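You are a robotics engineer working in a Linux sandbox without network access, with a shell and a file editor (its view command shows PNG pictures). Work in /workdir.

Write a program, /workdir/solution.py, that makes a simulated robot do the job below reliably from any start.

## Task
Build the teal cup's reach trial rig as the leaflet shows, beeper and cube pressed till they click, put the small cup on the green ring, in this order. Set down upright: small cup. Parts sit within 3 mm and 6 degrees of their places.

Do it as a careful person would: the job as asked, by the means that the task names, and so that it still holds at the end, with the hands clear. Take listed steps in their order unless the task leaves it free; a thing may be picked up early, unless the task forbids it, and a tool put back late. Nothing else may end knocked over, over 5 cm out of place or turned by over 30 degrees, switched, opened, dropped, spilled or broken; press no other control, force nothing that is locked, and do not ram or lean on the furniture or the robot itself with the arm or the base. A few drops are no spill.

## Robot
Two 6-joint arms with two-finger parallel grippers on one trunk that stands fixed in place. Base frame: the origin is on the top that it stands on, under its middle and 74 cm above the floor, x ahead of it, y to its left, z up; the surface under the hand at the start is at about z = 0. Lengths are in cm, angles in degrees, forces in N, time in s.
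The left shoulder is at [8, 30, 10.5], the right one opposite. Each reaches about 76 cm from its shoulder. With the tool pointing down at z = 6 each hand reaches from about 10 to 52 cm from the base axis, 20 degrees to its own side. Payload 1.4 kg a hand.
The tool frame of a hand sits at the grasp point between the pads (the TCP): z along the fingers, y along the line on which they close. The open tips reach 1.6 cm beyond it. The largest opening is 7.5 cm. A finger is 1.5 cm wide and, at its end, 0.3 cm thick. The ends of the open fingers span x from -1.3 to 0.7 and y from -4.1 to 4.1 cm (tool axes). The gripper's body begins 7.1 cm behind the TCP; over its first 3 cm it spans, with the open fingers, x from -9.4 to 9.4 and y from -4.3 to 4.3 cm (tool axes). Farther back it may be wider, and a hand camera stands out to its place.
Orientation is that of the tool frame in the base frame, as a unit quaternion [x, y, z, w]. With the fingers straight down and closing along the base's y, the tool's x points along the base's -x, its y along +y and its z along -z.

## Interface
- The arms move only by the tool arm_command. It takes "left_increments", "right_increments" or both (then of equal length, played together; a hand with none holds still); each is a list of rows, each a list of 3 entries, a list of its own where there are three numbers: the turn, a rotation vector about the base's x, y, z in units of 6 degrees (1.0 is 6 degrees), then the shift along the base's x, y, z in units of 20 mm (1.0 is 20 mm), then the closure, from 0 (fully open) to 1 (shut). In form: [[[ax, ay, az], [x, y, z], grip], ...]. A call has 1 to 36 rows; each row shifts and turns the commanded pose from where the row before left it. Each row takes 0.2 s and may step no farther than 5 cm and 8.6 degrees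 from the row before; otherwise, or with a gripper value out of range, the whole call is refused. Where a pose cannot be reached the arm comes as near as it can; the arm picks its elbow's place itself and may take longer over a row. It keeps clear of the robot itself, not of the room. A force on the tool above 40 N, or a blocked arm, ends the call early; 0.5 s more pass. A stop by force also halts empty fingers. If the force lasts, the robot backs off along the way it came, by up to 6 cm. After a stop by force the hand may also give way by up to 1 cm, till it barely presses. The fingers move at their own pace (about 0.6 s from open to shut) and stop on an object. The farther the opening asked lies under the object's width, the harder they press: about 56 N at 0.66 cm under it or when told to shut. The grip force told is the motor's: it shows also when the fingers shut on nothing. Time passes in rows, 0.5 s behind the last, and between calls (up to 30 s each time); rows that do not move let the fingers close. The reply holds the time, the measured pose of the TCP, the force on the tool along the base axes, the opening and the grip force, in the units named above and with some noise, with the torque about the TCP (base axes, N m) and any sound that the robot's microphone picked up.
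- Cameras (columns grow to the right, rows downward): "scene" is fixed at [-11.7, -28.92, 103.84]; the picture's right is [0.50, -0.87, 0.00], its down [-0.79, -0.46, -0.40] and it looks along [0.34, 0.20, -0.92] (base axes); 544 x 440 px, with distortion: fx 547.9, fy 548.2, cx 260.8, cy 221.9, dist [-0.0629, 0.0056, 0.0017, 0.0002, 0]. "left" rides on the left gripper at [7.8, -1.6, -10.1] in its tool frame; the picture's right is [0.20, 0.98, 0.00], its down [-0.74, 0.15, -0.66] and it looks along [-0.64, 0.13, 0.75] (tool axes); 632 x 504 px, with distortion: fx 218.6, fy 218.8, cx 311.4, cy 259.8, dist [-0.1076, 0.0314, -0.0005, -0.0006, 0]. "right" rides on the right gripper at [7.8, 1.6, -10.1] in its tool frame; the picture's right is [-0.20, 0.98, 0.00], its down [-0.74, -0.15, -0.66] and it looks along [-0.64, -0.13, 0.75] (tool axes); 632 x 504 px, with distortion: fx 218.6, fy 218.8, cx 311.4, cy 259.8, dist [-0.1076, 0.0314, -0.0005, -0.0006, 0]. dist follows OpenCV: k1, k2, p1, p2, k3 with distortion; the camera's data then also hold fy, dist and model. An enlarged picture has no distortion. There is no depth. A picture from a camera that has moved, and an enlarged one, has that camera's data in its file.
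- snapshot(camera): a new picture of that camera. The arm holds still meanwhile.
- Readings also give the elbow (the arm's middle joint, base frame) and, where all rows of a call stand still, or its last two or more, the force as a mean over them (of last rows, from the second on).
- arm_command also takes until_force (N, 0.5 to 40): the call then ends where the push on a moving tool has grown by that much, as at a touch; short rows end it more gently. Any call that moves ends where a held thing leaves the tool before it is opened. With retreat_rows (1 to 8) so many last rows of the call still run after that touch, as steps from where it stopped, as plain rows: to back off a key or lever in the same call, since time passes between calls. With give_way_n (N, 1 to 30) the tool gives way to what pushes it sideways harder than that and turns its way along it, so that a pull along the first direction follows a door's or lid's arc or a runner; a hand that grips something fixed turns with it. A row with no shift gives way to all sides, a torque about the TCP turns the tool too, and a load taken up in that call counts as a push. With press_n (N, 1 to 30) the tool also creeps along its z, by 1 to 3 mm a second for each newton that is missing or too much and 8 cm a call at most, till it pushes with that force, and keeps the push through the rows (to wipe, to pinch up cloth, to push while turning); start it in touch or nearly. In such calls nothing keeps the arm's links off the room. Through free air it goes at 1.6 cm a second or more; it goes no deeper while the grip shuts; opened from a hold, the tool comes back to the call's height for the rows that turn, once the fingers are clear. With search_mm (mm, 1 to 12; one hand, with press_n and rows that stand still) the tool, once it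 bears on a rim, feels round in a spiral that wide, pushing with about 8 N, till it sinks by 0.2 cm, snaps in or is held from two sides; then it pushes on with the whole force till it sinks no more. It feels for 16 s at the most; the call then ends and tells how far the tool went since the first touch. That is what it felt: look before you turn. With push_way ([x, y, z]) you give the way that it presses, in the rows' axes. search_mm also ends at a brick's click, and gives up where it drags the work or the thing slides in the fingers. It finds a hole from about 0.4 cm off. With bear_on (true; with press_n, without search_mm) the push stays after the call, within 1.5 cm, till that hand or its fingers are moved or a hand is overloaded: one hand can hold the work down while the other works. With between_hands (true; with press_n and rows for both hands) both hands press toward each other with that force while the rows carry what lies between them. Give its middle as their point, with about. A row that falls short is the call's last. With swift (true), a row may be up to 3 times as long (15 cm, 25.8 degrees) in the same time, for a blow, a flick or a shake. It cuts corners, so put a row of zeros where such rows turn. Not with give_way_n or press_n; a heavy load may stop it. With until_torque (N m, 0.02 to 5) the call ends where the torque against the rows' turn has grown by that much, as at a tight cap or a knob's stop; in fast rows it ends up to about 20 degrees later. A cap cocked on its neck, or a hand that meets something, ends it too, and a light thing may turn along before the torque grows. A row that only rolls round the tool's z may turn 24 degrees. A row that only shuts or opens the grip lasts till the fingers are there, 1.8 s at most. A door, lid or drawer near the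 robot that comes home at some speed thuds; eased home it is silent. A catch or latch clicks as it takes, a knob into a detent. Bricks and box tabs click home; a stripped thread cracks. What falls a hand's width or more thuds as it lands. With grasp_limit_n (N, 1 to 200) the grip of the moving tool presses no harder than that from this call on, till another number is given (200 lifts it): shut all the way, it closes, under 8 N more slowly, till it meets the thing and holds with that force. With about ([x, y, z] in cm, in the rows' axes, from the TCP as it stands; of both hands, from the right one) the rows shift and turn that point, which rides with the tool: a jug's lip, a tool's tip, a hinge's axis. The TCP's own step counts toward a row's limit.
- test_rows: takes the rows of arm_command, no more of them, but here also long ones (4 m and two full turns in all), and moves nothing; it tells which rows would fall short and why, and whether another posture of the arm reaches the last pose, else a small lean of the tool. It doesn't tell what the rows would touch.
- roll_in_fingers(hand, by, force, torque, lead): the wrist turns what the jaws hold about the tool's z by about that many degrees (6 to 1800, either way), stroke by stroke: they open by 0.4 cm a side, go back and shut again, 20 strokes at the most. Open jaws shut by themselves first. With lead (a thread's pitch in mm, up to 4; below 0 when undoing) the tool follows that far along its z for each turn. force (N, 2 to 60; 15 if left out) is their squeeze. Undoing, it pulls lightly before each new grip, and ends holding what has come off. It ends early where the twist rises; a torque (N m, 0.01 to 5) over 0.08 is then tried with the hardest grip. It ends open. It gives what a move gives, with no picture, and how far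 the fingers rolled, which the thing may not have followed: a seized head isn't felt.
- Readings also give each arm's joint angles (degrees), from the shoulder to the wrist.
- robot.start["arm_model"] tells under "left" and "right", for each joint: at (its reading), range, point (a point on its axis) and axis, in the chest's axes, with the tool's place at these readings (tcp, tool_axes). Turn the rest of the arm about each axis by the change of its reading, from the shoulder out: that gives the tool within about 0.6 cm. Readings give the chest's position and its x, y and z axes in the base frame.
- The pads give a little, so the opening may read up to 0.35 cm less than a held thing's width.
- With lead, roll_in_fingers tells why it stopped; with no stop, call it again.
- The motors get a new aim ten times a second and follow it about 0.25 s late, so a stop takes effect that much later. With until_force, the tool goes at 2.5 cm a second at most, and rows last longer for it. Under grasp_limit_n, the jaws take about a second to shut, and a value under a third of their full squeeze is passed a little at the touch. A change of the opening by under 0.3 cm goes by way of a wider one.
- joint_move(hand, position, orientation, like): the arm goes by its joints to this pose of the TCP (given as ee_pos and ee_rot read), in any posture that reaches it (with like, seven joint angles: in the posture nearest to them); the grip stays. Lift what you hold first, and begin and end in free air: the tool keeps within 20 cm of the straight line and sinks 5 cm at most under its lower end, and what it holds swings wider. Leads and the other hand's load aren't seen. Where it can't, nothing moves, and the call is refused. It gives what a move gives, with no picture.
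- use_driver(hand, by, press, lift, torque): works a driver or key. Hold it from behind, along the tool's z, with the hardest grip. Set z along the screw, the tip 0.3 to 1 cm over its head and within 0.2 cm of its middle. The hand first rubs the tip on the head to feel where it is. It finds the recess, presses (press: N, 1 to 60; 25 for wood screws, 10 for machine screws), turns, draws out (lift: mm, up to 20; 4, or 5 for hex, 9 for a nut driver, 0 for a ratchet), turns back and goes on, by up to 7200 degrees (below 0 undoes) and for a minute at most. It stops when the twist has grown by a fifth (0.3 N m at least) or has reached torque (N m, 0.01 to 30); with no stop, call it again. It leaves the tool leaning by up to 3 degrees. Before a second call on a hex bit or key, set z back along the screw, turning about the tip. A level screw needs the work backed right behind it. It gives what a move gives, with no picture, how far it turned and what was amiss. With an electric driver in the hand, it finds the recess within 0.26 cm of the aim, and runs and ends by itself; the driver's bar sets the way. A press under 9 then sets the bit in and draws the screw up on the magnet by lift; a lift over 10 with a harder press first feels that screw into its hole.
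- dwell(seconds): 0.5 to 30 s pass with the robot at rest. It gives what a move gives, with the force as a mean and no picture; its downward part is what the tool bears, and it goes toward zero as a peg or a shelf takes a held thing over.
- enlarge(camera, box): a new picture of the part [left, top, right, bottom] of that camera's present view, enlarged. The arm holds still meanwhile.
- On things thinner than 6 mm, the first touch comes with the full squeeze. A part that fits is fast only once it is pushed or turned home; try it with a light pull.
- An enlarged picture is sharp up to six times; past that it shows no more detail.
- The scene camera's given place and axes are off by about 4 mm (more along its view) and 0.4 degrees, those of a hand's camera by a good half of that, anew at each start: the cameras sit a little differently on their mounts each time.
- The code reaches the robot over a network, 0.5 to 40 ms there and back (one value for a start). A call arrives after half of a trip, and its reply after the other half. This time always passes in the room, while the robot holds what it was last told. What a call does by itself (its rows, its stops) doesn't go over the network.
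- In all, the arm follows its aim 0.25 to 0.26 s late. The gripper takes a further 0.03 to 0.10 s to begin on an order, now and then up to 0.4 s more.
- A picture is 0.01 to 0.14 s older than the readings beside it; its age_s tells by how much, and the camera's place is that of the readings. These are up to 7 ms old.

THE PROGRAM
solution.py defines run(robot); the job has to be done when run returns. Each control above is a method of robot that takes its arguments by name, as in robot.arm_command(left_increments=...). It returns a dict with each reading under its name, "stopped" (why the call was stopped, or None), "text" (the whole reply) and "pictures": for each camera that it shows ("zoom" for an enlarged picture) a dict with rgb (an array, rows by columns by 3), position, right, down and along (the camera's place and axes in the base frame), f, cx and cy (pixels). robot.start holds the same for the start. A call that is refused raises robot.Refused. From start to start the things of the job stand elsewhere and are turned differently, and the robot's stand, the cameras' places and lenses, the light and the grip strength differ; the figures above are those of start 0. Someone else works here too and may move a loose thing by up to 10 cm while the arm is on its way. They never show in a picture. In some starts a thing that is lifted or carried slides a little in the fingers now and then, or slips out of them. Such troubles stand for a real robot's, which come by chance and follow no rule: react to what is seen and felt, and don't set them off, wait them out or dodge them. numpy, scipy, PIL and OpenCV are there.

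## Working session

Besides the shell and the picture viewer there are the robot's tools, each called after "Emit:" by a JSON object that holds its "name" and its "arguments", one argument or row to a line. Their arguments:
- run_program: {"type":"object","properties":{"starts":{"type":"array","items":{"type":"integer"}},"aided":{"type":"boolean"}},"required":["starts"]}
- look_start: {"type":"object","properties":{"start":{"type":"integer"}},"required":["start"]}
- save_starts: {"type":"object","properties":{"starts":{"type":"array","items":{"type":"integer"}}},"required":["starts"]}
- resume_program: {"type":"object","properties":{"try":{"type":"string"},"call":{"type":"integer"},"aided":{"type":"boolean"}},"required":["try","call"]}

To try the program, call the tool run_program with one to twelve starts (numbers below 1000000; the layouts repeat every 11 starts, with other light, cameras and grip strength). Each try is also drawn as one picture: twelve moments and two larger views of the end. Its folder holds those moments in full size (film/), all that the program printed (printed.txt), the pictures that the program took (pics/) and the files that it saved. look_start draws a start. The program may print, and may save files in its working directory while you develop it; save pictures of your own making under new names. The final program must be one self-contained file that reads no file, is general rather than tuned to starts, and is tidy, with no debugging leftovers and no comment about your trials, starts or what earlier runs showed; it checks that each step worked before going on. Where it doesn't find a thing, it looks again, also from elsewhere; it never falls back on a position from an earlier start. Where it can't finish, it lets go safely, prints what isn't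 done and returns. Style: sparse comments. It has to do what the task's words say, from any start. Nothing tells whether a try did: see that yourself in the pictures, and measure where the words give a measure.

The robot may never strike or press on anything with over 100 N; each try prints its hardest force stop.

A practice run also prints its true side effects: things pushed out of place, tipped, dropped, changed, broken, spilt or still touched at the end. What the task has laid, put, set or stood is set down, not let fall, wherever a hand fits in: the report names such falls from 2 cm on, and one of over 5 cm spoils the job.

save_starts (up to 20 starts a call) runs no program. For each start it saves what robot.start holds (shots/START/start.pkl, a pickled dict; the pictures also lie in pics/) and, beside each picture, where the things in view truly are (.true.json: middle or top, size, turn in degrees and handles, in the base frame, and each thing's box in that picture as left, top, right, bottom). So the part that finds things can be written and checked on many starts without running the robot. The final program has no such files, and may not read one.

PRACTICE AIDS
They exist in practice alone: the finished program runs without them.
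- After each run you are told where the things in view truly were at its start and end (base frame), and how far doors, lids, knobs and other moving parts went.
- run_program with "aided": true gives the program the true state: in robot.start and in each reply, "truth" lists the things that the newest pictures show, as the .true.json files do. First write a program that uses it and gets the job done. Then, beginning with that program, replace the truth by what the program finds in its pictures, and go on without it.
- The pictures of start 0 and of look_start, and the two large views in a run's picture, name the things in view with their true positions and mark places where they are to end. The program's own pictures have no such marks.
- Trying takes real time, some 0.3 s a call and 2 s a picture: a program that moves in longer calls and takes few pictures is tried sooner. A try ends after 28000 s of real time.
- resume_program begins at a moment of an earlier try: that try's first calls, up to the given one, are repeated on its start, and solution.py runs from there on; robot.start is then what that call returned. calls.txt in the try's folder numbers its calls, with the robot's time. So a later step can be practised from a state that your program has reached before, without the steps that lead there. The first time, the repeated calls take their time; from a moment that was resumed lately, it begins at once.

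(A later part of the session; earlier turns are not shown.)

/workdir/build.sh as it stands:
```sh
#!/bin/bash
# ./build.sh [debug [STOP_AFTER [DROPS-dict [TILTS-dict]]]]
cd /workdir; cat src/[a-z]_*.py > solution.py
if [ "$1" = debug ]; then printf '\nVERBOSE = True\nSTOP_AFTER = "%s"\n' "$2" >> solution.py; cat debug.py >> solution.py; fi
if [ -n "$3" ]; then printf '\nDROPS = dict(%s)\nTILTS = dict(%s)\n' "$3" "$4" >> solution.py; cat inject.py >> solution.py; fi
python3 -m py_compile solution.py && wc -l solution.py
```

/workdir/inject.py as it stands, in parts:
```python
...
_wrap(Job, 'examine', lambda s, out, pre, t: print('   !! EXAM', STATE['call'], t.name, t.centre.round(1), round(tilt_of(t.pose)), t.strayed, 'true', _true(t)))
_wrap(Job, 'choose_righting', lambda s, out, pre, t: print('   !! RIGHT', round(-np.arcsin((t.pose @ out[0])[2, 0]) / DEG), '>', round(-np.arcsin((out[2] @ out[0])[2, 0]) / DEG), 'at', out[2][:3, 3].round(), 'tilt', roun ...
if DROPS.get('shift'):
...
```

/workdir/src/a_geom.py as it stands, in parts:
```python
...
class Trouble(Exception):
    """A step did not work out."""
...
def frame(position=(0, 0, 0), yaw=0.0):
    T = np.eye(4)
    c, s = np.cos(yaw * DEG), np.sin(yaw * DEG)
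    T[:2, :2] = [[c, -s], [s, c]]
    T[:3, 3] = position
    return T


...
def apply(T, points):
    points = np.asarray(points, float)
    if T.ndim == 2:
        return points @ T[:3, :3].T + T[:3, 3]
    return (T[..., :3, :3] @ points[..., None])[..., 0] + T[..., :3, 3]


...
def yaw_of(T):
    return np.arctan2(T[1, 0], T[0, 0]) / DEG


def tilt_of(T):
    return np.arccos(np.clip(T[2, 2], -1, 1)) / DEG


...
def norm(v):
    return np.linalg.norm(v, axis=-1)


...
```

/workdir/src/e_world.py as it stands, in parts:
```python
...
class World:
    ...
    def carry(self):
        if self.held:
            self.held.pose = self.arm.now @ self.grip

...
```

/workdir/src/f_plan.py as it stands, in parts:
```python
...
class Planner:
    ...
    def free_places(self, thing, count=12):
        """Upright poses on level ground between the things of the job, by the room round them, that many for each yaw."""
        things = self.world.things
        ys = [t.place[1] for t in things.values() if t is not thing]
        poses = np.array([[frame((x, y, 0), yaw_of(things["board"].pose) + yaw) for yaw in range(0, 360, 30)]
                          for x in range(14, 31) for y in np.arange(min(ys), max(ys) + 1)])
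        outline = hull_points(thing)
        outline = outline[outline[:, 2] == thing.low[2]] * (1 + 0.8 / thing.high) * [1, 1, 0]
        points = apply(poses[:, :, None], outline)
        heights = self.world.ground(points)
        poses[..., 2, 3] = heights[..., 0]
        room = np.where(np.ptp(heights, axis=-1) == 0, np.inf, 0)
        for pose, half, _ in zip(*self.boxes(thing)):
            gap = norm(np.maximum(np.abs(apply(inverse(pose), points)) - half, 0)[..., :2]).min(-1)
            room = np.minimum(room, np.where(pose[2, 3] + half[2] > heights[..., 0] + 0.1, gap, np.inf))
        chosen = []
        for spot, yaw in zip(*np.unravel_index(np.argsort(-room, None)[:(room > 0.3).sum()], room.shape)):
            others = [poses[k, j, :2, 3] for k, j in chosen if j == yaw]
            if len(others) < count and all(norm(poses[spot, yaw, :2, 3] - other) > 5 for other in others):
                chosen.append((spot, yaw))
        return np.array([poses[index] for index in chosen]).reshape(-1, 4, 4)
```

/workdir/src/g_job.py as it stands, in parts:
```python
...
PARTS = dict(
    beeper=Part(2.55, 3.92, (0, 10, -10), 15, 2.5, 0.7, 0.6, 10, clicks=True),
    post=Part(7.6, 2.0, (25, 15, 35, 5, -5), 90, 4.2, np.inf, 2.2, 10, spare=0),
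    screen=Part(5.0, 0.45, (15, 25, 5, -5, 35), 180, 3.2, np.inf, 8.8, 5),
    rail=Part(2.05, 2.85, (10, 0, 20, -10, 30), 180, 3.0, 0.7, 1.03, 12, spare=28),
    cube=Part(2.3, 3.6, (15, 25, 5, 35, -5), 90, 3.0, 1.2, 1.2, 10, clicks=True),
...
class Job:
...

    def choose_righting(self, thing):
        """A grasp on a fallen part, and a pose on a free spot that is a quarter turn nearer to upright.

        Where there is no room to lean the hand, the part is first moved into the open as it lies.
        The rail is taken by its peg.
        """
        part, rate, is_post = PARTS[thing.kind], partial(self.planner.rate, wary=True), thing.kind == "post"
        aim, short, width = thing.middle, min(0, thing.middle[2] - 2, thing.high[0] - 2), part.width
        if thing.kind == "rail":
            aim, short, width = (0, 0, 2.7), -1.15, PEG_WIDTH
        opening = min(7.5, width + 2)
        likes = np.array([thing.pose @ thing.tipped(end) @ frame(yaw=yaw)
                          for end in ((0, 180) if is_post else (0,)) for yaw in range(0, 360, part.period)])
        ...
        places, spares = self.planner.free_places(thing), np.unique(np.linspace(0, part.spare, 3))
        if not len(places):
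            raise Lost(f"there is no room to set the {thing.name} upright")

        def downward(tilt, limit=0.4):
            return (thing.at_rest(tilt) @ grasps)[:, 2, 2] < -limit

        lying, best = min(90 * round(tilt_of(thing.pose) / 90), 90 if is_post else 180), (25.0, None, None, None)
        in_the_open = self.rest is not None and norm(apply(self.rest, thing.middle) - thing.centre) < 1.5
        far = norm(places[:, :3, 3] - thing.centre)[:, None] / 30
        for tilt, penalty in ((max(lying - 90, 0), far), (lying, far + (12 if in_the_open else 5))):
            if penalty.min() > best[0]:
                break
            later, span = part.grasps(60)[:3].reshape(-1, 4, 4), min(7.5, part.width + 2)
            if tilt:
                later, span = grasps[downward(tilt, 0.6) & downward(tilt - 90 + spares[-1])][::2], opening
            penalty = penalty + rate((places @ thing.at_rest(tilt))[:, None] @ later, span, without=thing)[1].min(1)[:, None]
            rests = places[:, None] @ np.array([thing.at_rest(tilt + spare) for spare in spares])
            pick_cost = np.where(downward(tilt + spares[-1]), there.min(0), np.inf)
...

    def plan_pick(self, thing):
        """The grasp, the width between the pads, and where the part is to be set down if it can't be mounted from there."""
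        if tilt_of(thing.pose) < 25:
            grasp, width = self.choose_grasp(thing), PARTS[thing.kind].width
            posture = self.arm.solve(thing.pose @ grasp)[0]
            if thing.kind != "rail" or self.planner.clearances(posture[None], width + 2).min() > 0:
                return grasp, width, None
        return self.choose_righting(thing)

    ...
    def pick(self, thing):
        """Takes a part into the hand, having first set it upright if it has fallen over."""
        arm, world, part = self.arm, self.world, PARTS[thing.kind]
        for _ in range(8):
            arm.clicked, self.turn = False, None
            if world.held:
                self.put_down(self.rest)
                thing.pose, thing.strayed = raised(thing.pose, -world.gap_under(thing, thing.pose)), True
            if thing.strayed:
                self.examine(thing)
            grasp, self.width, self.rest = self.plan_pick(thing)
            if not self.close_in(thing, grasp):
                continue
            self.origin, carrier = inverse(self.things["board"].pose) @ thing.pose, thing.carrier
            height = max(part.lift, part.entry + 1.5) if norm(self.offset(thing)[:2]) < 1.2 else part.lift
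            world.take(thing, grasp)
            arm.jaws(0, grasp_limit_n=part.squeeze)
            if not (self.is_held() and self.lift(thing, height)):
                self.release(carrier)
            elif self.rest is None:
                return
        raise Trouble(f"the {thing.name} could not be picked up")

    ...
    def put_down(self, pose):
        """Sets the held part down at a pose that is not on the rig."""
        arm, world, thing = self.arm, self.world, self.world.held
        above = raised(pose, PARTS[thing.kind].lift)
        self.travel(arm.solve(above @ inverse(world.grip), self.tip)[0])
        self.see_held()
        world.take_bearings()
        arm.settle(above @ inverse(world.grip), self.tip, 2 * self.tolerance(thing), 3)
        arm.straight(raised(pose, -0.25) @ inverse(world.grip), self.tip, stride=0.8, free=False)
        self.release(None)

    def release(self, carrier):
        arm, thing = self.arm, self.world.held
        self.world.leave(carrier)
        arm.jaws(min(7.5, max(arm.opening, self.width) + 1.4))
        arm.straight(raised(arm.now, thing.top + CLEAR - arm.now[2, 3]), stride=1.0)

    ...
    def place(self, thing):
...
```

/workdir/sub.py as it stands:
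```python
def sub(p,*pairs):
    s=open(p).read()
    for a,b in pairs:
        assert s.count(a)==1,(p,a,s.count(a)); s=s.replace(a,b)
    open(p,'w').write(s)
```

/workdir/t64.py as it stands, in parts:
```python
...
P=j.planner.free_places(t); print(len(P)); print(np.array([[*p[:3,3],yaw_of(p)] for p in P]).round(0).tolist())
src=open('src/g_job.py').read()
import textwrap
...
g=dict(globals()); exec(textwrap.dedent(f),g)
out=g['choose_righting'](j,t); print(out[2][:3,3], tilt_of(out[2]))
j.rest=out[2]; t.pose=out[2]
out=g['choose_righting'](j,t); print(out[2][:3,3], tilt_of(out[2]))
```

```bash
cd /workdir && cp -r src tmp/src_039 && python3 - <<'E'
from sub import sub
sub('src/f_plan.py',
("""        chosen = []
        for spot, yaw in zip(*np.unravel_index(np.argsort(-room, None)[:(room > 0.3).sum()], room.shape)):
            others = [poses[k, j, :2, 3] for k, j in chosen if j == yaw]
            if len(others) < count and all(norm(poses[spot, yaw, :2, 3] - other) > 5 for other in others):
                chosen.append((spot, yaw))
        return np.array([poses[index] for index in chosen]).reshape(-1, 4, 4)""",
"""        chosen = [[] for _ in poses[0]]
        for spacing in (5, 1.5):
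            for spot, yaw in zip(*np.unravel_index(np.argsort(-room, None)[:(room > 0.3).sum()], room.shape)):
                pose = poses[spot, yaw]
                if len(chosen[yaw]) < count and all(norm((pose - other)[:2, 3]) > spacing for other in chosen[yaw]):
                    chosen[yaw].append(pose)
        return np.reshape(sum(chosen, []), (-1, 4, 4))"""))
sub('src/g_job.py',
("    def choose_righting(self, thing):","    def choose_righting(self, thing, moves):"),
("        Where there is no room to lean the hand, the part is first moved into the open as it lies.\n",
 "        Where there is no room to lean the hand, the part is moved into the open as it lies, less gladly after each move.\n"),
("        in_the_open = self.rest is not None and norm(apply(self.rest, thing.middle) - thing.centre) < 1.5\n",""),
("far + (12 if in_the_open else 5)","far + 5 + 7 * moves"),
("    def plan_pick(self, thing):","    def plan_pick(self, thing, moves):"),
("        return self.choose_righting(thing)","        return self.choose_righting(thing, moves)"),
("""        arm, world, part = self.arm, self.world, PARTS[thing.kind]
        for _ in range(8):
            arm.clicked, self.turn = False, None
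            if world.held:
                self.put_down(self.rest)
""","""        arm, world, part, moves = self.arm, self.world, PARTS[thing.kind], 0
        for _ in range(8):
            arm.clicked, self.turn = False, None
            if world.held:
                self.put_down(self.rest)
                moves += 1
"""),
("self.plan_pick(thing)\n","self.plan_pick(thing, moves)\n"),
("""stride=0.8, free=False)
        self.release(None)""","""stride=0.8, free=False)
        world.carry()
        if thing.kind in ("post", "screen") and thing.place[2] > pose[2, 3] + 0.6:
            raise Trouble(f"the {thing.name} did not come to stand")
        self.release(None)"""))
sub('inject.py',("lambda s, out, pre, t: print('   !! RIGHT'","lambda s, out, pre, t, m: print('   !! RIGHT'"))
sub('t64.py',("choose_righting'](j,t); print(out[2][:3,3], tilt_of(out[2]))\nj.rest","choose_righting'](j,t,0); print(out[2][:3,3], tilt_of(out[2]))\nj.rest"),("out=g['choose_righting'](j,t); print","out=g['choose_righting'](j,t,1); print"))
E
./build.sh; head -20 dev.py; time OMP_NUM_THREADS=1 python3 t64.py
```

```text
1900 solution.py
import glob,json,pickle,os,time,sys
for f in sorted(glob.glob('/workdir/src/[a-z]_*.py')): exec(compile(open(f).read(),f,'exec'))
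from mont import mont
np.set_printoptions(precision=2,suppress=True,linewidth=170)
def loadpic(f):
    f=f[:-4] if f.endswith('.png') else f
    P=json.load(open(f+'.json')); P['rgb']=cv2.imread(f+'.png')[:,:,::-1].copy(); return P
NAMES={'trial base':'base','slotted post':'post','orange screen':'screen','top rail':'rail','marker cube':'cube','blue beeper':'beeper','small cup':'cup'}
def truth_things(tr):
    out={}
    for t in tr:
        if t['name'] in NAMES:
            n=NAMES[t['name']]
            if n=='post': n='post 2' if 'post 1' in out else 'post 1'
            out[n]=Thing(n,frame([*t['centre'][:2],t['foot_top_z'][0]],t['yaw']))
    if all(k in out for k in KIT):
        A=np.array([KIT[k] for k in KIT]); B=np.array([out[k].place[:2] for k in KIT]); a=A-A.mean(0); b=B-B.mean(0)
        yaw=np.arctan2((a[:,0]*b[:,1]-a[:,1]*b[:,0]).sum(),(a*b).sum())/DEG
        T=frame((0,0,0),yaw); T[:2,3]=B.mean(0)-T[:2,:2]@A.mean(0); out['board']=Thing('board',T)
    return out
{'base': ([25.3, -18.6, 0.0], -91), 'cup': ([28.3, -41.7, 0.0], -140), 'board': ([21.8, 9.9, 0.0], -100), 'post 1': ([31.0, -10.7, 1.4], -92), 'post 2': ([30.7, -26.7, 1.3], -91), 'cube': ([20.7, 6.5, 0.8], -100), 'beeper': ([23.4, -12.6, 1.5], -121), 'screen': ([30.8, -18.8, 3.6], -91), 'rail': ([16.4, 9.1, 2.3], 80)}
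[[ 0.17 -0.   -0.99 16.39]
 [ 0.99  0.    0.17  9.11]
 [ 0.   -1.    0.    2.25]
 [ 0.    0.    0.    1.  ]]
42
[[16.0, -42.0, 0.0, -100.0], [15.0, 9.0, 1.0, -100.0], [21.0, -41.0, 0.0, -100.0], [18.0, -42.0, 0.0, -100.0], [15.0, -40.0, 0.0, -100.0], [14.0, -42.0, 0.0, -100.0], [19.0, -42.0, 0.0, -70.0], [18.0, -39.0, 0.0, -70.0], [21.0, -42.0, 0.0, -70.0], [26.0, -34.0, 0.0, -10.0], [29.0, -35.0, 0.0, -10.0], [24.0, -34.0, 0.0, -10.0], [27.0, -35.0, 0.0, 20.0], [30.0, -34.0, 0.0, 20.0], [23.0, -36.0, 0.0, 20.0], [25.0, -36.0, 0.0, 20.0], [17.0, -42.0, 0.0, 50.0], [19.0, -41.0, 0.0, 50.0], [21.0, -40.0, 0.0, 50.0], [17.0, -40.0, 0.0, 50.0], [15.0, -42.0, 0.0, 50.0], [16.0, -42.0, 0.0, 80.0], [15.0, 9.0, 1.0, 80.0], [21.0, -41.0, 0.0, 80.0], [18.0, -42.0, 0.0, 80.0], [15.0, -40.0, 0.0, 80.0], [14.0, -42.0, 0.0, 80.0], [19.0, -42.0, 0.0, 110.0], [18.0, -39.0, 0.0, 110.0], [21.0, -42.0, 0.0, 110.0], [26.0, -34.0, 0.0, 170.0], [29.0, -35.0, 0.0, 170.0], [24.0, -34.0, 0.0, 170.0], [27.0, -35.0, 0.0, -160.0], [30.0, -34.0, 0.0, -160.0], [23.0, -36.0, 0.0, -160.0], [25.0, -36.0, 0.0, -160.0], [17.0, -42.0, 0.0, -130.0], [19.0, -41.0, 0.0, -130.0], [21.0, -40.0, 0.0, -130.0], [17.0, -40.0, 0.0, -130.0], [15.0, -42.0, 0.0, -130.0]]
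tilt 0 penalty [1.1 1.1 5.  5.  6.3 6.3] pick [1.6 2.4 3.3 5.  6.1 6.9] there [1.4 1.5 1.6 1.7 2.4]
   68 1.6 38.0 [ 18. -42.   1.]
   67 2.4 31.7 [ 18. -42.   1.]
   66 3.3 21.7 [ 18. -42.   1.]
   65 5.0 21.6 [ 18. -42.   1.]
   121 6.1 23.6 [ 16. -42.   1.]
   122 6.9 21.6 [16.  9.  1.]
   114 7.1 55.1 [ 18. -42.   1.]
   120 7.2 24.6 [ 16. -42.   1.]
   115 7.5 50.3 [ 18. -42.   1.]
   113 8.6 62.6 [ 18. -42.   1.]
   119 8.6 26.6 [ 16. -42.   1.]
   116 9.4 43.2 [ 16. -42.   1.]
   112 10.4 70.5 [ 18. -42.   1.]
   118 10.7 29.5 [ 16. -42.   1.]
   117 11.4 31.9 [ 16. -42.   1.]
tilt 90 penalty [ 5.2  5.2  7.8  7.8 10.1 10.9] pick [1.4 1.5 1.6 1.7 2.4 3.3] there [1.4 1.5 1.6 1.7 2.4]
   70 1.4 6.7 [16.  9.  2.]
[16.48  9.02  2.22] 89.99999999998434
tilt 0 penalty [1.1 1.1 5.  5.  6.3 6.3] pick [1.5 2.3 3.2 4.8 6.1 6.7] there [1.4 1.4 1.5 1.7 2.3]
   68 1.5 37.9 [ 18. -42.   1.]
   67 2.3 31.6 [ 18. -42.   1.]
   66 3.2 21.6 [ 18. -42.   1.]
   65 4.8 21.4 [ 18. -42.   1.]
   121 6.1 23.5 [ 16. -42.   1.]
   122 6.7 21.4 [16.  9.  1.]
   114 7.1 55.1 [ 18. -42.   1.]
   120 7.1 24.5 [ 16. -42.   1.]
   115 7.5 50.3 [ 18. -42.   1.]
   119 8.5 26.5 [ 16. -42.   1.]
   113 8.6 62.6 [ 18. -42.   1.]
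   116 9.4 43.2 [ 16. -42.   1.]
   112 10.4 70.5 [ 18. -42.   1.]
   118 10.6 29.4 [ 16. -42.   1.]
   117 11.4 31.9 [ 16. -42.   1.]
   64 17.6 23.1 [16.  9.  1.]
   123 19.0 24.3 [16.  9.  1.]
tilt 90 penalty [12.2 12.2 14.8 14.8 17.1 17.9] pick [1.4 1.4 1.5 1.7 2.3 3.2] there [1.4 1.4 1.5 1.7 2.3]
   69 1.4 13.8 [16.  9.  2.]
[16.48  9.02  2.22] 89.99999999998434
real	0m30.377s
user	0m28.941s
sys	0m1.413s
```

```bash
cd /workdir && python3 - <<'E'
from sub import sub
sub('src/f_plan.py',
("""        things = self.world.things
        ys = [t.place[1] for t in things.values() if t is not thing]
        poses = np.array([[frame((x, y, 0), yaw_of(things["board"].pose) + yaw) for yaw in range(0, 360, 30)]
                          for x in range(14, 31) for y in np.arange(min(ys), max(ys) + 1)])
""","""        board = self.world.things["board"]
        ys = [t.place[1] for t in self.world.things.values() if t is not thing] + [board.place[1] + s for s in (-3, 3)]
        poses = np.array([[frame((x, y, 0), yaw_of(board.pose) + yaw) for yaw in range(0, 360, 30)]
                          for x in range(14, 31) for y in np.arange(min(ys), max(ys) + 1)])
"""))
E
time OMP_NUM_THREADS=1 python3 t64.py | tail -42 | cut -c1-200
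```

```text
{'base': ([25.3, -18.6, 0.0], -91), 'cup': ([28.3, -41.7, 0.0], -140), 'board': ([21.8, 9.9, 0.0], -100), 'post 1': ([31.0, -10.7, 1.4], -92), 'post 2': ([30.7, -26.7, 1.3], -91), 'cube': ([20.7, 6.5,
[[ 0.17 -0.   -0.99 16.39]
 [ 0.99  0.    0.17  9.11]
 [ 0.   -1.    0.    2.25]
 [ 0.    0.    0.    1.  ]]
44
[[16.0, -42.0, 0.0, -100.0], [15.0, 9.0, 1.0, -100.0], [21.0, -41.0, 0.0, -100.0], [18.0, -42.0, 0.0, -100.0], [16.0, 12.0, 1.0, -100.0], [15.0, -40.0, 0.0, -100.0], [14.0, -42.0, 0.0, -100.0], [19.0,
tilt 0 penalty [1.  1.  1.1 1.1 5.  5. ] pick [1.6 2.4 3.3 5.  6.1 6.9] there [1.4 1.5 1.6 1.7 2.4]
   68 1.6 34.5 [17. 12.  1.]
   67 2.4 24.3 [17. 12.  1.]
   66 3.3 21.1 [17. 12.  1.]
   65 5.0 19.0 [17. 12.  1.]
   121 6.1 14.8 [17. 12.  1.]
   122 6.9 11.9 [17. 12.  1.]
   114 7.1 55.1 [ 18. -42.   1.]
   120 7.2 16.1 [17. 12.  1.]
   115 7.5 50.3 [ 18. -42.   1.]
   113 8.6 62.6 [ 18. -42.   1.]
   119 8.6 25.6 [17. 12.  1.]
   116 9.4 43.2 [ 16. -42.   1.]
tilt 90 penalty [5.2 5.2 5.2 5.3 7.8 7.8] pick [1.4 1.5 1.6 1.7 2.4 3.3] there [1.4 1.5 1.6 1.7 2.4]
   70 1.4 6.7 [16.  9.  2.]
[16.48  9.02  2.22] 89.99999999998434
tilt 0 penalty [1.  1.  1.1 1.1 5.  5. ] pick [1.5 2.3 3.2 4.8 6.1 6.7] there [1.4 1.4 1.5 1.7 2.3]
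   68 1.5 34.4 [17. 12.  1.]
   67 2.3 24.2 [17. 12.  1.]
   66 3.2 21.0 [17. 12.  1.]
   65 4.8 18.8 [17. 12.  1.]
   121 6.1 14.7 [17. 12.  1.]
   122 6.7 11.7 [17. 12.  1.]
   114 7.1 55.1 [ 18. -42.   1.]
   120 7.1 16.0 [17. 12.  1.]
   115 7.5 50.3 [ 18. -42.   1.]
   119 8.5 25.4 [17. 12.  1.]
   113 8.6 62.6 [ 18. -42.   1.]
   116 9.4 43.2 [ 16. -42.   1.]
[16.69 12.16  1.47] 27.99999999999883
real	0m28.942s
user	0m27.377s
sys	0m1.471s
```

```bash
cd /workdir && ./build.sh debug none "lay=1,jam='post'"
```

```text
2105 solution.py
```

Emit:
{"name": "run_program", "arguments": {
  "starts": [191,192,193,194,195,198],
  "aided": true
}}

```text
start 191: the program ran to its end; ended at 995 s after 448 calls; force stops 0; side effects: none; picture: runs/040_start191/film.png
truly, at the start (base frame, cm): trial base middle [24.1, -19.8, 1.8], turned -93.0 degrees; slotted post middle [27.6, 19.6, 6.3], turned -97.0 degrees; slotted post middle [26.8, 13.2, 6.3], turned -97.0 degrees; orange screen middle [33.0, 10.4, 4.6], turned -97.0 degrees; top rail middle [19.7, 13.1, 2.3], turned -97.0 degrees; marker cube middle [26.1, 7.7, 2.6], turned -97.0 degrees; blue beeper middle [25.3, 1.3, 2.0], turned -97.0 degrees; small cup middle [28.2, -44.7, 4.1], turned -133.0 degrees; green ring top [21.4, -23.6, 1.4], turned -93.0 degrees; yellow wooden block middle [33.0, 29.0, 2.0], turned -76.0 degrees; blue wooden block middle [28.0, 40.0, 2.0], turned -93.0 degrees; trial rig leaflet middle [53.0, 16.5, 13.3], turned -90.0 degrees; red tomato tub middle [45.2, -44.9, 4.1], turned -36.0 degrees; microphone mute button middle [50.6, -16.0, 4.3], slid to -0.0 (shut 0.0, open 0.2); red wooden block middle [23.0, 32.0, 2.0], turned -110.0 degrees; microphone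 middle [47.5, -14.4, 2.8], turned -26.0 degrees
truly, at the end (base frame, cm): trial base middle [24.1, -19.8, 1.8], turned -93.0 degrees; slotted post middle [30.1, -12.1, 6.9], turned 176.0 degrees; slotted post middle [29.2, -28.1, 6.9], turned -93.0 degrees; orange screen middle [29.7, -20.2, 7.4], turned -93.0 degrees; top rail middle [29.6, -20.1, 12.9], turned -93.0 degrees; marker cube middle [29.6, -20.1, 15.0], turned -93.0 degrees; blue beeper middle [22.5, -13.6, 2.6], turned -108.0 degrees; small cup middle [21.5, -23.6, 5.5], turned -67.0 degrees; blue wooden block middle [28.0, 40.0, 2.0], turned -93.0 degrees; green wooden block middle [22.0, 50.0, 2.0], turned -59.0 degrees; yellow corn tub middle [23.0, 62.0, 2.8], turned -60.0 degrees; cereal bowl middle [52.0, 47.0, 3.4], turned -90.0 degrees; red wooden block middle [23.0, 32.0, 2.0], turned -110.0 degrees; yellow wooden block middle [33.0, 29.0, 2.0], turned -76.0 degrees; foam windscreen middle [42.0, -11.7, 3.7], turned -26.0 degrees; grey tray middle [47.0, 73.0, 1.8], turned 0.0 degrees
truly, parts that move: microphone mute button slides from 0 (shut) to 2 (open) mm: -0 at the start, -0 to -0 on the way, -0 at the end
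OK Setback: the post 2 did not go into its place.
   !! EXAM 114 post 2 [27.5 13.   6.3] 0 False true ([26.7, 13.3, 6.3], -98.0, 0)
Setback: the post 1 did not go into its place.
Setback: the arm was held up (it fell short).
   !! EXAM 217 post 1 [28.5 19.2  6.3] 0 False true ([27.6, 19.5, 6.3], -97.0, 0)
   !! LAY 2.8 [12.9  0.1  1.3] [ 0.9 -0.   0.5]
   !! find rail
   !! EXAM 327 rail [13.7  0.1  2.5] 2 True true ([13.7, 0.2, 2.0], -89.0, 62)
   !! MOVED 328 top rail [13.7  0.2  2. ] -> [ 9.8 -4.2  1.5] -90.0 90
   !! find rail
   !! EXAM 334 rail [10.3 -4.2  1.5] 90 True true ([9.8, -4.2, 1.5], -90.0, 90)
   !! RIGHT -22 > 40 at [15.  5.  1.] tilt 28
   !! EXAM 356 rail [14.1  4.9  1.9] 18 True true ([13.5, 5.1, 1.9], 83.0, 16)

start 192: the program ran to its end; ended at 1125 s after 470 calls; force stops 0; side effects: none; picture: runs/040_start192/film.png
truly, at the start (base frame, cm): trial base middle [21.8, -34.9, 1.8], turned -94.0 degrees; slotted post middle [20.3, 7.8, 6.3], turned -98.0 degrees; slotted post middle [19.4, 1.4, 6.3], turned -98.0 degrees; orange screen middle [25.5, -1.6, 4.6], turned -98.0 degrees; top rail middle [12.3, 1.4, 2.3], turned -98.0 degrees; marker cube middle [18.6, -4.1, 2.6], turned -98.0 degrees; blue beeper middle [17.6, -10.5, 2.0], turned -98.0 degrees; small cup middle [25.4, -57.1, 4.1], turned -130.0 degrees; green ring top [19.0, -38.7, 1.4], turned -94.0 degrees; foam windscreen middle [42.0, -21.7, 3.7], turned -26.0 degrees; microphone middle [47.5, -24.4, 2.8], turned -26.0 degrees; microphone mute button middle [50.6, -26.0, 4.3], slid to -0.0 (shut 0.0, open 0.2); blue wooden block middle [28.0, 30.0, 2.0], turned -93.0 degrees; yellow wooden block middle [33.0, 19.0, 2.0], turned -76.0 degrees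; cereal bowl middle [52.0, 37.0, 3.4], turned -90.0 degrees; red wooden block middle [23.0, 22.0, 2.0], turned -110.0 degrees
truly, at the end (base frame, cm): trial base middle [21.8, -34.9, 1.8], turned -94.0 degrees; slotted post middle [27.9, -27.3, 6.9], turned -95.0 degrees; slotted post middle [26.6, -43.3, 6.9], turned 176.0 degrees; orange screen middle [27.3, -35.2, 7.4], turned 86.0 degrees; top rail middle [27.2, -35.3, 12.9], turned 86.0 degrees; marker cube middle [27.2, -35.3, 15.0], turned 176.0 degrees; blue beeper middle [20.2, -28.7, 2.6], turned -138.0 degrees; small cup middle [18.9, -38.8, 5.5], turned -105.0 degrees; green ring top [19.0, -38.7, 1.4], turned -94.0 degrees; yellow corn tub middle [23.0, 52.0, 2.8], turned -60.0 degrees; green wooden block middle [22.0, 40.0, 2.0], turned -59.0 degrees; blue wooden block middle [28.0, 30.0, 2.0], turned -93.0 degrees; cereal bowl middle [52.0, 37.0, 3.4], turned -90.0 degrees; grey tray middle [47.0, 63.0, 1.8], turned 0.0 degrees; yellow wooden block middle [33.0, 19.0, 2.0], turned -76.0 degrees; foam windscreen middle [42.0, -21.7, 3.7], turned -26.0 degrees
truly, parts that move: microphone mute button slides from 0 (shut) to 2 (open) mm: -0 at the start, -0 to -0 on the way, -0 at the end
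OK Setback: the post 2 did not go into its place.
   !! EXAM 96 post 2 [21.4  1.   6.3] 0 False true ([19.3, 1.3, 6.3], -99.0, 0)
Setback: the post 1 did not go into its place.
Setback: the post 1 did not come to stand.
Setback: the arm was held up (it fell short).
Setback: the post 1 did not come to stand.
   !! EXAM 210 post 1 [22.6  7.3  6.3] 0 False true ([20.2, 7.7, 6.3], -99.0, 0)
   !! LAY 2.0 [ 25.5 -20.    1.3] [0.2 0.9 0.5]
   !! find rail
   !! EXAM 301 rail [ 25.7 -18.8   1.5] 89 True true ([24.6, -18.3, 1.5], 171.0, 90)
   !! RIGHT -13 > 48 at [ 13. -57.   1.] tilt 28
   !! MOVED 302 top rail [ 24.6 -18.3   1.5] -> [ 19.5 -17.1   1.5] 171.0 90
   !! find rail
   !! EXAM 312 rail [ 20.7 -17.4   1.5] 89 True true ([19.5, -17.1, 1.5], 171.0, 90)
   !! RIGHT -9 > 52 at [ 13. -57.   1.] tilt 28
Setback: the arm was held up (it fell short).
   !! EXAM 323 rail [ 20.7 -17.6   1.5] 89 True true ([19.5, -17.3, 1.5], 171.0, 90)
   !! RIGHT 3 > 2 at [15.  2.  2.] tilt 90
   !! EXAM 344 rail [16.   1.7  2.3] 89 True true ([13.8, 1.7, 2.3], 82.0, 90)
   !! RIGHT -9 > 52 at [ 13. -57.   1.] tilt 28
   !! ENDS 358 rail 3 False 0.0
   !! find rail
   !! EXAM 368 rail [ 13.9 -57.3   1.5] 0 False true ([14.7, -57.4, 1.5], 81.0, 0)

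start 193: the program ran to its end; ended at 974 s after 429 calls; force stops 0; side effects: none; picture: runs/040_start193/film.png
truly, at the start (base frame, cm): trial base middle [22.9, -18.2, 1.8], turned -93.0 degrees; slotted post middle [21.9, 17.0, 6.3], turned -88.0 degrees; slotted post middle [22.1, 10.5, 6.3], turned -88.0 degrees; orange screen middle [28.7, 8.7, 4.6], turned -88.0 degrees; top rail middle [15.2, 9.2, 2.3], turned -88.0 degrees; marker cube middle [22.3, 5.0, 2.6], turned -88.0 degrees; blue beeper middle [22.5, -1.5, 2.0], turned -88.0 degrees; small cup middle [25.3, -45.2, 4.1], turned -128.0 degrees; green ring top [20.2, -22.1, 1.4], turned -93.0 degrees; yellow wooden block middle [33.0, 29.0, 2.0], turned -76.0 degrees; blue wooden block middle [28.0, 40.0, 2.0], turned -93.0 degrees; trial rig leaflet middle [53.0, 16.5, 13.3], turned -90.0 degrees; microphone mute button middle [50.6, -16.0, 4.3], slid to -0.0 (shut 0.0, open 0.2); red wooden block middle [23.0, 32.0, 2.0], turned -110.0 degrees; microphone middle [47.5, -14.4, 2.8], turned -26.0 degrees; foam windscreen middle [42.0, -11.7, 3.7], turned -26.0 degrees
truly, at the end (base frame, cm): trial base middle [22.9, -18.2, 1.8], turned -93.0 degrees; slotted post middle [28.8, -10.5, 6.9], turned -93.0 degrees; slotted post middle [28.0, -26.5, 6.9], turned -93.0 degrees; orange screen middle [28.4, -18.5, 7.4], turned -93.0 degrees; top rail middle [28.3, -18.4, 12.9], turned -93.0 degrees; marker cube middle [28.3, -18.4, 15.0], turned -3.0 degrees; blue beeper middle [21.2, -12.1, 2.6], turned -91.0 degrees; small cup middle [20.1, -22.1, 5.5], turned 34.0 degrees; blue wooden block middle [28.0, 40.0, 2.0], turned -93.0 degrees; green wooden block middle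 [22.0, 50.0, 2.0], turned -59.0 degrees; yellow corn tub middle [23.0, 62.0, 2.8], turned -60.0 degrees; cereal bowl middle [52.0, 47.0, 3.4], turned -90.0 degrees; red wooden block middle [23.0, 32.0, 2.0], turned -110.0 degrees; yellow wooden block middle [33.0, 29.0, 2.0], turned -76.0 degrees; foam windscreen middle [42.0, -11.7, 3.7], turned -26.0 degrees; grey tray middle [47.0, 73.0, 1.8], turned 0.0 degrees
truly, parts that move: microphone mute button slides from 0 (shut) to 2 (open) mm: -0 at the start, -0 to -0 on the way, -0 at the end
OK Setback: the post 2 did not go into its place.
   !! EXAM 100 post 2 [21.5 11.   6.3] 0 False true ([22.2, 10.5, 6.3], -89.0, 0)
Setback: the post 1 did not go into its place.
Setback: the arm was held up (it fell short).
   !! LAY 6.5 [17.9  9.8  2.1] [-0.9  0.1  0.5]
   !! find rail
   !! EXAM 290 rail [16.3 10.   2.2] 90 True true ([16.9, 9.4, 2.3], -97.0, 90)
   !! RIGHT 10 > 10 at [17.  9.  2.] tilt 90
   !! EXAM 309 rail [16.   9.4  2.3] 89 True true ([16.7, 8.9, 2.3], -88.0, 90)
   !! RIGHT 41 > -20 at [17.  9.  1.] tilt 28
   !! ENDS 320 rail 3 False 0.0
   !! SLID rail [-0.19  0.02  0.42 -0.34  6.12  0.12]
   !! EXAM 329 rail [16.9  9.6  2.3] 0 False true ([17.5, 9.1, 2.3], -88.0, 0)
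   !! 368 arm_command stopped in row 9 (right hand): the held thing left the tool; the commanded pose is now the measureSetback: the arm was held up (stopped in row 9 (right hand): the held thing left the tool; the commanded pose is now the   !! find cube
   !! EXAM 375 cube [23.2  1.6  2.6] 0 False true ([23.7, 0.9, 2.6], -84.0, 0)

start 194: the program ran to its end; ended at 895 s after 424 calls; force stops 0; side effects: none; picture: runs/040_start194/film.png
truly, at the start (base frame, cm): trial base middle [23.2, -41.6, 1.8], turned -90.0 degrees; slotted post middle [30.4, -0.7, 6.3], turned -99.0 degrees; slotted post middle [29.4, -7.1, 6.3], turned -99.0 degrees; orange screen middle [35.5, -10.0, 4.6], turned -99.0 degrees; top rail middle [22.3, -7.0, 2.3], turned -99.0 degrees; marker cube middle [28.6, -12.5, 2.6], turned -99.0 degrees; blue beeper middle [27.6, -19.0, 2.0], turned -99.0 degrees; small cup middle [26.7, -63.5, 4.1], turned -97.0 degrees; green ring top [20.7, -45.6, 1.4], turned -90.0 degrees; foam windscreen middle [42.0, -31.7, 3.7], turned -26.0 degrees; microphone middle [47.5, -34.4, 2.8], turned -26.0 degrees; microphone mute button middle [50.6, -36.0, 4.3], slid to -0.0 (shut 0.0, open 0.2); cereal bowl middle [52.0, 27.0, 3.4], turned -90.0 degrees; blue wooden block middle [28.0, 20.0, 2.0], turned -93.0 degrees; green wooden block middle [22.0, 30.0, 2.0], turned -59.0 degrees; yellow corn tub middle [23.0, 42.0, 2.8], turned -60.0 degrees
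truly, at the end (base frame, cm): trial base middle [23.2, -41.6, 1.8], turned -90.0 degrees; slotted post middle [28.8, -33.7, 6.9], turned -90.0 degrees; slotted post middle [28.7, -49.7, 6.9], turned -90.0 degrees; orange screen middle [28.7, -41.7, 7.4], turned 89.0 degrees; top rail middle [28.7, -41.7, 12.9], turned -90.0 degrees; marker cube middle [28.7, -41.7, 15.0], turned 90.0 degrees; blue beeper middle [21.3, -35.6, 2.6], turned -136.0 degrees; small cup middle [20.9, -45.6, 5.5], turned -52.0 degrees; green ring top [20.7, -45.6, 1.4], turned -90.0 degrees; yellow corn tub middle [23.0, 42.0, 2.8], turned -60.0 degrees; grey tray middle [47.0, 53.0, 1.8], turned 0.0 degrees; green wooden block middle [22.0, 30.0, 2.0], turned -59.0 degrees; cereal bowl middle [52.0, 27.0, 3.4], turned -90.0 degrees; foam windscreen middle [42.0, -31.7, 3.7], turned -26.0 degrees; blue wooden block middle [28.0, 20.0, 2.0], turned -93.0 degrees; microphone middle [47.5, -34.4, 2.8], turned -26.0 degrees
truly, parts that move: microphone mute button slides from 0 (shut) to 2 (open) mm: -0 at the start, -0 to -0 on the way, -0 at the end
OK Setback: the post 2 did not go into its place.
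   !! EXAM 101 post 2 [28.8 -7.1  6.3] 0 False true ([29.3, -7.0, 6.3], -99.0, 0)
Setback: the post 1 did not go into its place.
Setback: the post 1 did not come to stand.
   !! EXAM 225 post 1 [29.7 -0.7  6.3] 0 False true ([30.3, -0.5, 6.3], -99.0, 0)
   !! LAY 1.3 [24.2 -4.4  2.1] [-0.9  0.2  0.5]
   !! find rail
   !! EXAM 314 rail [23.2 -4.3  2.3] 91 True true ([23.6, -4.0, 2.3], 79.0, 90)
   !! RIGHT -23 > 40 at [22. -6.  1.] tilt 28
   !! EXAM 335 rail [22.3 -6.3  2.3] 0 False true ([22.7, -6.0, 2.3], -99.0, 0)

start 195: the program ran to its end; ended at 1102 s after 460 calls; force stops 0; side effects: none; picture: runs/040_start195/film.png
truly, at the start (base frame, cm): trial base middle [23.4, -36.0, 1.8], turned -92.0 degrees; slotted post middle [22.3, 5.3, 6.3], turned -102.0 degrees; slotted post middle [21.0, -1.1, 6.3], turned -102.0 degrees; orange screen middle [27.0, -4.4, 4.6], turned -102.0 degrees; top rail middle [14.0, -0.7, 2.3], turned -102.0 degrees; marker cube middle [19.9, -6.5, 2.6], turned -102.0 degrees; blue beeper middle [18.6, -12.8, 2.0], turned -102.0 degrees; small cup middle [23.9, -56.7, 4.1], turned -82.0 degrees; green ring top [20.8, -39.9, 1.4], turned -92.0 degrees; foam windscreen middle [42.0, -21.7, 3.7], turned -26.0 degrees; microphone middle [47.5, -24.4, 2.8], turned -26.0 degrees; microphone mute button middle [50.6, -26.0, 4.3], slid to -0.0 (shut 0.0, open 0.2); blue wooden block middle [28.0, 30.0, 2.0], turned -93.0 degrees; yellow wooden block middle [33.0, 19.0, 2.0], turned -76.0 degrees; cereal bowl middle [52.0, 37.0, 3.4], turned -90.0 degrees; red wooden block middle [23.0, 22.0, 2.0], turned -110.0 degrees
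truly, at the end (base frame, cm): trial base middle [23.5, -36.0, 1.8], turned -92.0 degrees; slotted post middle [29.2, -28.1, 6.9], turned -92.0 degrees; slotted post middle [28.7, -44.1, 6.9], turned -92.0 degrees; orange screen middle [29.0, -36.1, 7.4], turned 88.0 degrees; top rail middle [29.0, -36.0, 12.9], turned 88.0 degrees; marker cube middle [29.0, -36.0, 15.0], turned 178.0 degrees; blue beeper middle [21.6, -29.9, 2.6], turned -138.0 degrees; small cup middle [20.9, -39.9, 5.5], turned -48.0 degrees; green ring top [20.8, -39.9, 1.4], turned -92.0 degrees; yellow corn tub middle [23.0, 52.0, 2.8], turned -60.0 degrees; green wooden block middle [22.0, 40.0, 2.0], turned -59.0 degrees; blue wooden block middle [28.0, 30.0, 2.0], turned -93.0 degrees; grey tray middle [47.0, 63.0, 1.8], turned 0.0 degrees; cereal bowl middle [52.0, 37.0, 3.4], turned -90.0 degrees; red wooden block middle [23.0, 22.0, 2.0], turned -110.0 degrees; yellow wooden block middle [33.0, 19.0, 2.0], turned -76.0 degrees
truly, parts that move: microphone mute button slides from 0 (shut) to 2 (open) mm: -0 at the start, -0 to -0 on the way, -0 at the end
OK Setback: the post 2 did not go into its place.
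   !! EXAM 100 post 2 [21.4 -1.3  6.3] 0 False true ([20.9, -1.1, 6.3], -102.0, 0)
Setback: the post 1 did not go into its place.
   !! EXAM 190 post 1 [23.   4.9  6.3] 0 False true ([22.4, 5.1, 6.3], -102.0, 0)
   !! LAY 1.4 [17.  -5.3  0.8] [0. 0. 1.]
   !! EXAM 276 rail [17.  -5.4  2.3] 0 False true ([16.5, -5.3, 2.3], -102.0, 0)
   !! RIGHT 0 > 0 at [16. -0.  1.] tilt 0
   !! EXAM 295 rail [16.  -0.3  2.3] 0 False true ([15.4, -0.2, 2.3], 78.0, 0)
   !! 352 arm_command stopped in row 9 (right hand): the held thing left the tool; the commanded pose is now the measureSetback: the arm was held up (stopped in row 9 (right hand): the held thing left the tool; the commanded pose is now the   !! find cube
   !! EXAM 367 cube [22.  -7.4  2.6] 91 True true ([21.6, -7.2, 2.6], -121.0, 90)
   !! RIGHT 43 > -32 at [14. -8.  1.] tilt 16
   !! EXAM 377 cube [22.  -7.4  2.6] 91 True true ([21.6, -7.2, 2.6], -121.0, 90)
   !! RIGHT 43 > -32 at [14. -8.  1.] tilt 16
   !! EXAM 399 cube [14.  -8.1  2.6] 0 False true ([13.5, -8.1, 2.6], -105.0, 0)

start 198: the program ran to its end; ended at 842 s after 386 calls; force stops 0; side effects: none; picture: runs/040_start198/film.png
truly, at the start (base frame, cm): trial base middle [25.5, -19.3, 1.8], turned -93.0 degrees; slotted post middle [24.1, 17.8, 6.3], turned -102.0 degrees; slotted post middle [22.8, 11.4, 6.3], turned -102.0 degrees; orange screen middle [28.8, 8.1, 4.6], turned -102.0 degrees; top rail middle [15.8, 11.8, 2.3], turned -102.0 degrees; marker cube middle [21.7, 6.0, 2.6], turned -102.0 degrees; blue beeper middle [20.4, -0.3, 2.0], turned -102.0 degrees; small cup middle [27.1, -42.5, 4.1], turned -129.0 degrees; green ring top [22.8, -23.1, 1.4], turned -93.0 degrees; yellow wooden block middle [33.0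, 29.0, 2.0], turned -76.0 degrees; red tomato tub middle [45.9, -42.2, 4.1], turned -41.0 degrees; blue wooden block middle [28.0, 40.0, 2.0], turned -93.0 degrees; trial rig leaflet middle [53.0, 16.5, 13.3], turned -90.0 degrees; microphone mute button middle [50.6, -16.0, 4.3], slid to -0.0 (shut 0.0, open 0.2); microphone middle [47.5, -14.4, 2.8], turned -26.0 degrees; red wooden block middle [23.0, 32.0, 2.0], turned -110.0 degrees
truly, at the end (base frame, cm): trial base middle [25.5, -19.3, 1.8], turned -93.0 degrees; slotted post middle [31.4, -11.5, 6.9], turned -93.0 degrees; slotted post middle [30.6, -27.5, 6.9], turned -93.0 degrees; orange screen middle [31.0, -19.6, 7.4], turned -93.0 degrees; top rail middle [30.9, -19.5, 12.9], turned -93.0 degrees; marker cube middle [30.9, -19.5, 15.0], turned -93.0 degrees; blue beeper middle [23.8, -13.2, 2.6], turned -124.0 degrees; small cup middle [22.8, -23.2, 5.5], turned 8.0 degrees; green ring top [22.8, -23.1, 1.4], turned -93.0 degrees; blue wooden block middle [28.0, 40.0, 2.0], turned -93.0 degrees; green wooden block middle [22.0, 50.0, 2.0], turned -59.0 degrees; yellow corn tub middle [23.0, 62.0, 2.8], turned -60.0 degrees; cereal bowl middle [52.0, 47.0, 3.4], turned -90.0 degrees; yellow wooden block middle [33.0, 29.0, 2.0], turned -76.0 degrees; red wooden block middle [23.0, 32.0, 2.0], turned -110.0 degrees; foam windscreen middle [42.0, -11.7, 3.7], turned -26.0 degrees
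truly, parts that move: microphone mute button slides from 0 (shut) to 2 (open) mm: -0 at the start, -0 to -0 on the way, -0 at the end
OK Setback: the post 2 did not go into its place.
   !! EXAM 97 post 2 [21.7 11.8  6.3] 0 False true ([22.7, 11.3, 6.3], -102.0, 0)
Setback: the post 1 did not go into its place.
Setback: the arm was held up (it fell short).
   !! EXAM 205 post 1 [22.9 18.3  6.3] 0 False true ([24.0, 17.7, 6.3], -102.0, 0)
   !! LAY 3.1 [13.7 10.5  2.1] [ 0.8 -0.2  0.5]
   !! find rail
   !! EXAM 286 rail [15.  10.1  2.3] 91 True true ([16.0, 9.8, 2.3], 73.0, 90)
   !! RIGHT 39 > -24 at [17. 13.  1.] tilt 28
   !! 297 arm_command stopped in row 16 (right hand): the held thing left the tool; the commanded pose is now the measurSetback: the arm was held up (stopped in row 16 (right hand): the held thing left the tool; the commanded pose is now th   !! find rail
   !! EXAM 304 rail [9.7 6.8 2.2] 3 True true ([10.6, 6.7, 2.0], -31.0, 3)
```

```bash
cd /workdir && cp -r src tmp/src_040 && cat src/a_geom.py && sed -n 1,95p src/b_shapes.py
```

```text
"""Builds the reach trial rig with the right arm, guided by model fits in its hand camera's pictures."""
import re
from dataclasses import dataclass
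from functools import partial

import cv2
import numpy as np
from scipy.ndimage import maximum_filter1d
from scipy.spatial import ConvexHull, KDTree
from scipy.spatial.transform import Rotation

DEG = np.pi / 180
UP = np.array([0.0, 0.0, 1.0])


class Trouble(Exception):
    """A step did not work out."""


class Lost(Exception):
    """A thing can't be got at any more."""


# ---------------------------------------------------------------- geometry

def frame(position=(0, 0, 0), yaw=0.0):
    T = np.eye(4)
    c, s = np.cos(yaw * DEG), np.sin(yaw * DEG)
    T[:2, :2] = [[c, -s], [s, c]]
    T[:3, 3] = position
    return T


def tool_frame(position, yaw=0.0, lean=0.0, roll=0.0):
    """Fingers down; a positive lean swings their tips away from the camera's side."""
    T = frame(position)
    T[:3, :3] = Rotation.from_euler("ZYX", [yaw, -lean, roll], degrees=True).as_matrix() * [-1, 1, -1]
    return T


def inverse(T):
    return np.linalg.inv(T)


def apply(T, points):
    points = np.asarray(points, float)
    if T.ndim == 2:
        return points @ T[:3, :3].T + T[:3, 3]
    return (T[..., :3, :3] @ points[..., None])[..., 0] + T[..., :3, 3]


def turn(vector):
    """Rotation matrices for rotation vectors."""
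    angle = norm(vector)[..., None, None] + 1e-12
    K = np.cross(np.eye(3), vector[..., None, :]) / angle
    return np.eye(3) + np.sin(angle) * K + (1 - np.cos(angle)) * K @ K


def nudged(T, twist):
    """T shifted by twist[:3] and turned about its own origin by twist[3:], both in the outer axes."""
    out = T + np.zeros(twist.shape[:-1] + (4, 4))
    out[..., :3, 3] += twist[..., :3]
    out[..., :3, :3] = turn(twist[..., 3:]) @ out[..., :3, :3]
    return out


def twist_between(A, B):
    R = B[..., :3, :3] @ np.swapaxes(A[..., :3, :3], -1, -2)
    vector = Rotation.from_matrix(R.reshape(-1, 3, 3)).as_rotvec().reshape(R.shape[:-1])
    return np.concatenate([B[..., :3, 3] - A[..., :3, 3], vector], -1)


def raised(T, height):
    return frame((0, 0, height)) @ T


def yaw_of(T):
    return np.arctan2(T[1, 0], T[0, 0]) / DEG


def tilt_of(T):
    return np.arccos(np.clip(T[2, 2], -1, 1)) / DEG


def wrap(angle, period=360.0):
    return (angle + period / 2) % period - period / 2


def norm(v):
    return np.linalg.norm(v, axis=-1)


def spread(shift, turn):
    """Standard deviations of a twist, from cm and degrees."""
    return np.r_[np.broadcast_to(shift, 3), np.broadcast_to(turn, 3) * DEG]


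# ---------------------------------------------------------------- shapes

PAINT = dict(
    wood=(205, 165, 100), board=(170, 125, 75), plate=(128, 125, 125), dark=(48, 46, 46), green=(55, 135, 55),
    blue=(50, 80, 180), white=(200, 195, 190), orange=(215, 100, 35), metal=(185, 175, 165), slot=(95, 88, 82),
    teal=(58, 122, 106), yellow=(215, 185, 7), lining=(170, 165, 155), hand=(48, 46, 46))
MATERIAL = {name: k for k, name in enumerate(PAINT)}
TONE_AXES = np.array([[0.2, 0.2, 0.2], [1.0, -1.0, 0.0], [0.45, 0.45, -0.9]], np.float32)


def tone(rgb):
    """Log brightness and two log colour ratios: differences of these don't depend on the light."""
    return np.log(np.asarray(rgb, np.float32) + 10) @ TONE_AXES.T


TONES = tone(list(PAINT.values()))


class Block:
    """A convex solid, given by its corners."""

    def __init__(self, corners, paint):
        self.corners = np.asarray(corners, float)
        self.material = MATERIAL[paint]
        self.planes = np.unique(ConvexHull(self.corners).equations.round(6), axis=0)

    def hit(self, origin, rays):
        rate = rays @ self.planes[:, :3].T
        rate[np.abs(rate) < 1e-9] = 1e-9
        t = -(self.planes[:, :3] @ origin + self.planes[:, 3]) / rate
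        entry = np.where(rate < 0, t, -np.inf)
        face, near = entry.argmax(1), entry.max(1)
        met = (near > 0) & (near < np.where(rate > 0, t, np.inf).min(1))
        return np.where(met, near, np.inf), self.planes[face, :3]

    def edges(self, eye, step):
        on = np.abs(self.corners @ self.planes[:, :3].T + self.planes[:, 3]) < 1e-4
        pairs = np.argwhere(np.triu(on.astype(int) @ on.T >= 2, 1))
        return [line(self.corners[i], self.corners[j], step) for i, j in pairs]


class Tube:
    """An upright tube, or a cylinder if it has no bore."""

    def __init__(self, x, y, bore, radius, z0, z1, paint):
        self.centre = np.array([x, y, 0.0])
        self.bore, self.radius, self.z0, self.z1 = bore, radius, z0, z1
        self.material = MATERIAL[paint]
        angles = np.arange(12) * np.pi / 6
        self.corners = np.array([[x + radius * np.cos(a), y + radius * np.sin(a), z] for a in angles for z in (z0, z1)])

    def hit(self, origin, rays):
        o = origin - self.centre
        best, normal = np.full(len(rays), np.inf), np.zeros_like(rays)
        a, b = (rays[:, :2] ** 2).sum(1) + 1e-12, rays[:, :2] @ o[:2]
        for radius, side in ((self.radius, 1), (self.bore, -1)):
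            if radius > 0:
                root = b * b - a * (o[:2] @ o[:2] - radius ** 2)
                t = (-b - side * np.sqrt(np.abs(root))) / a
                p = o + t[:, None] * rays
                met = (root > 0) & (t > 0) & (t < best) & (p[:, 2] > self.z0) & (p[:, 2] < self.z1)
                best[met], normal[met] = t[met], p[met] * [1, 1, 0] * side / radius
        for z, side in ((self.z1, 1), (self.z0, -1)):
            t = (z - o[2]) / np.where(np.abs(rays[:, 2]) < 1e-9, 1e-9, rays[:, 2])
            r = norm(o[:2] + t[:, None] * rays[:, :2])
            met = (t > 0) & (t < best) & (r >= self.bore) & (r <= self.radius)
            best[met], normal[met] = t[met], UP * side
        return best, normal

    def edges(self, eye, step):
        out = []
        for radius in filter(None, (self.bore, self.radius)):
            a = np.linspace(0, 2 * np.pi, max(16, int(2 * np.pi * radius / step)), endpoint=False)
            outward = np.c_[np.cos(a), np.sin(a), 0 * a]
            out += [(self.centre + radius * outward + UP * z, np.cross(UP, outward)) for z in (self.z0, self.z1)]
        to_eye = (eye - self.centre)[:2]
        if norm(to_eye) > self.radius:
            for side in (1, -1):
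                a = np.arctan2(to_eye[1], to_eye[0]) + side * np.arccos(self.radius / norm(to_eye))
                p = self.centre + self.radius * np.array([np.cos(a), np.sin(a), 0])
                out.append(line(p + UP * self.z0, p + UP * self.z1, step))
        return out


class Band(Tube):
    """A tube whose edges are too faint to be measured."""

    def edges(self, eye, step):
        return []


class Ring(Tube):
    """A level ring of round wire."""
```

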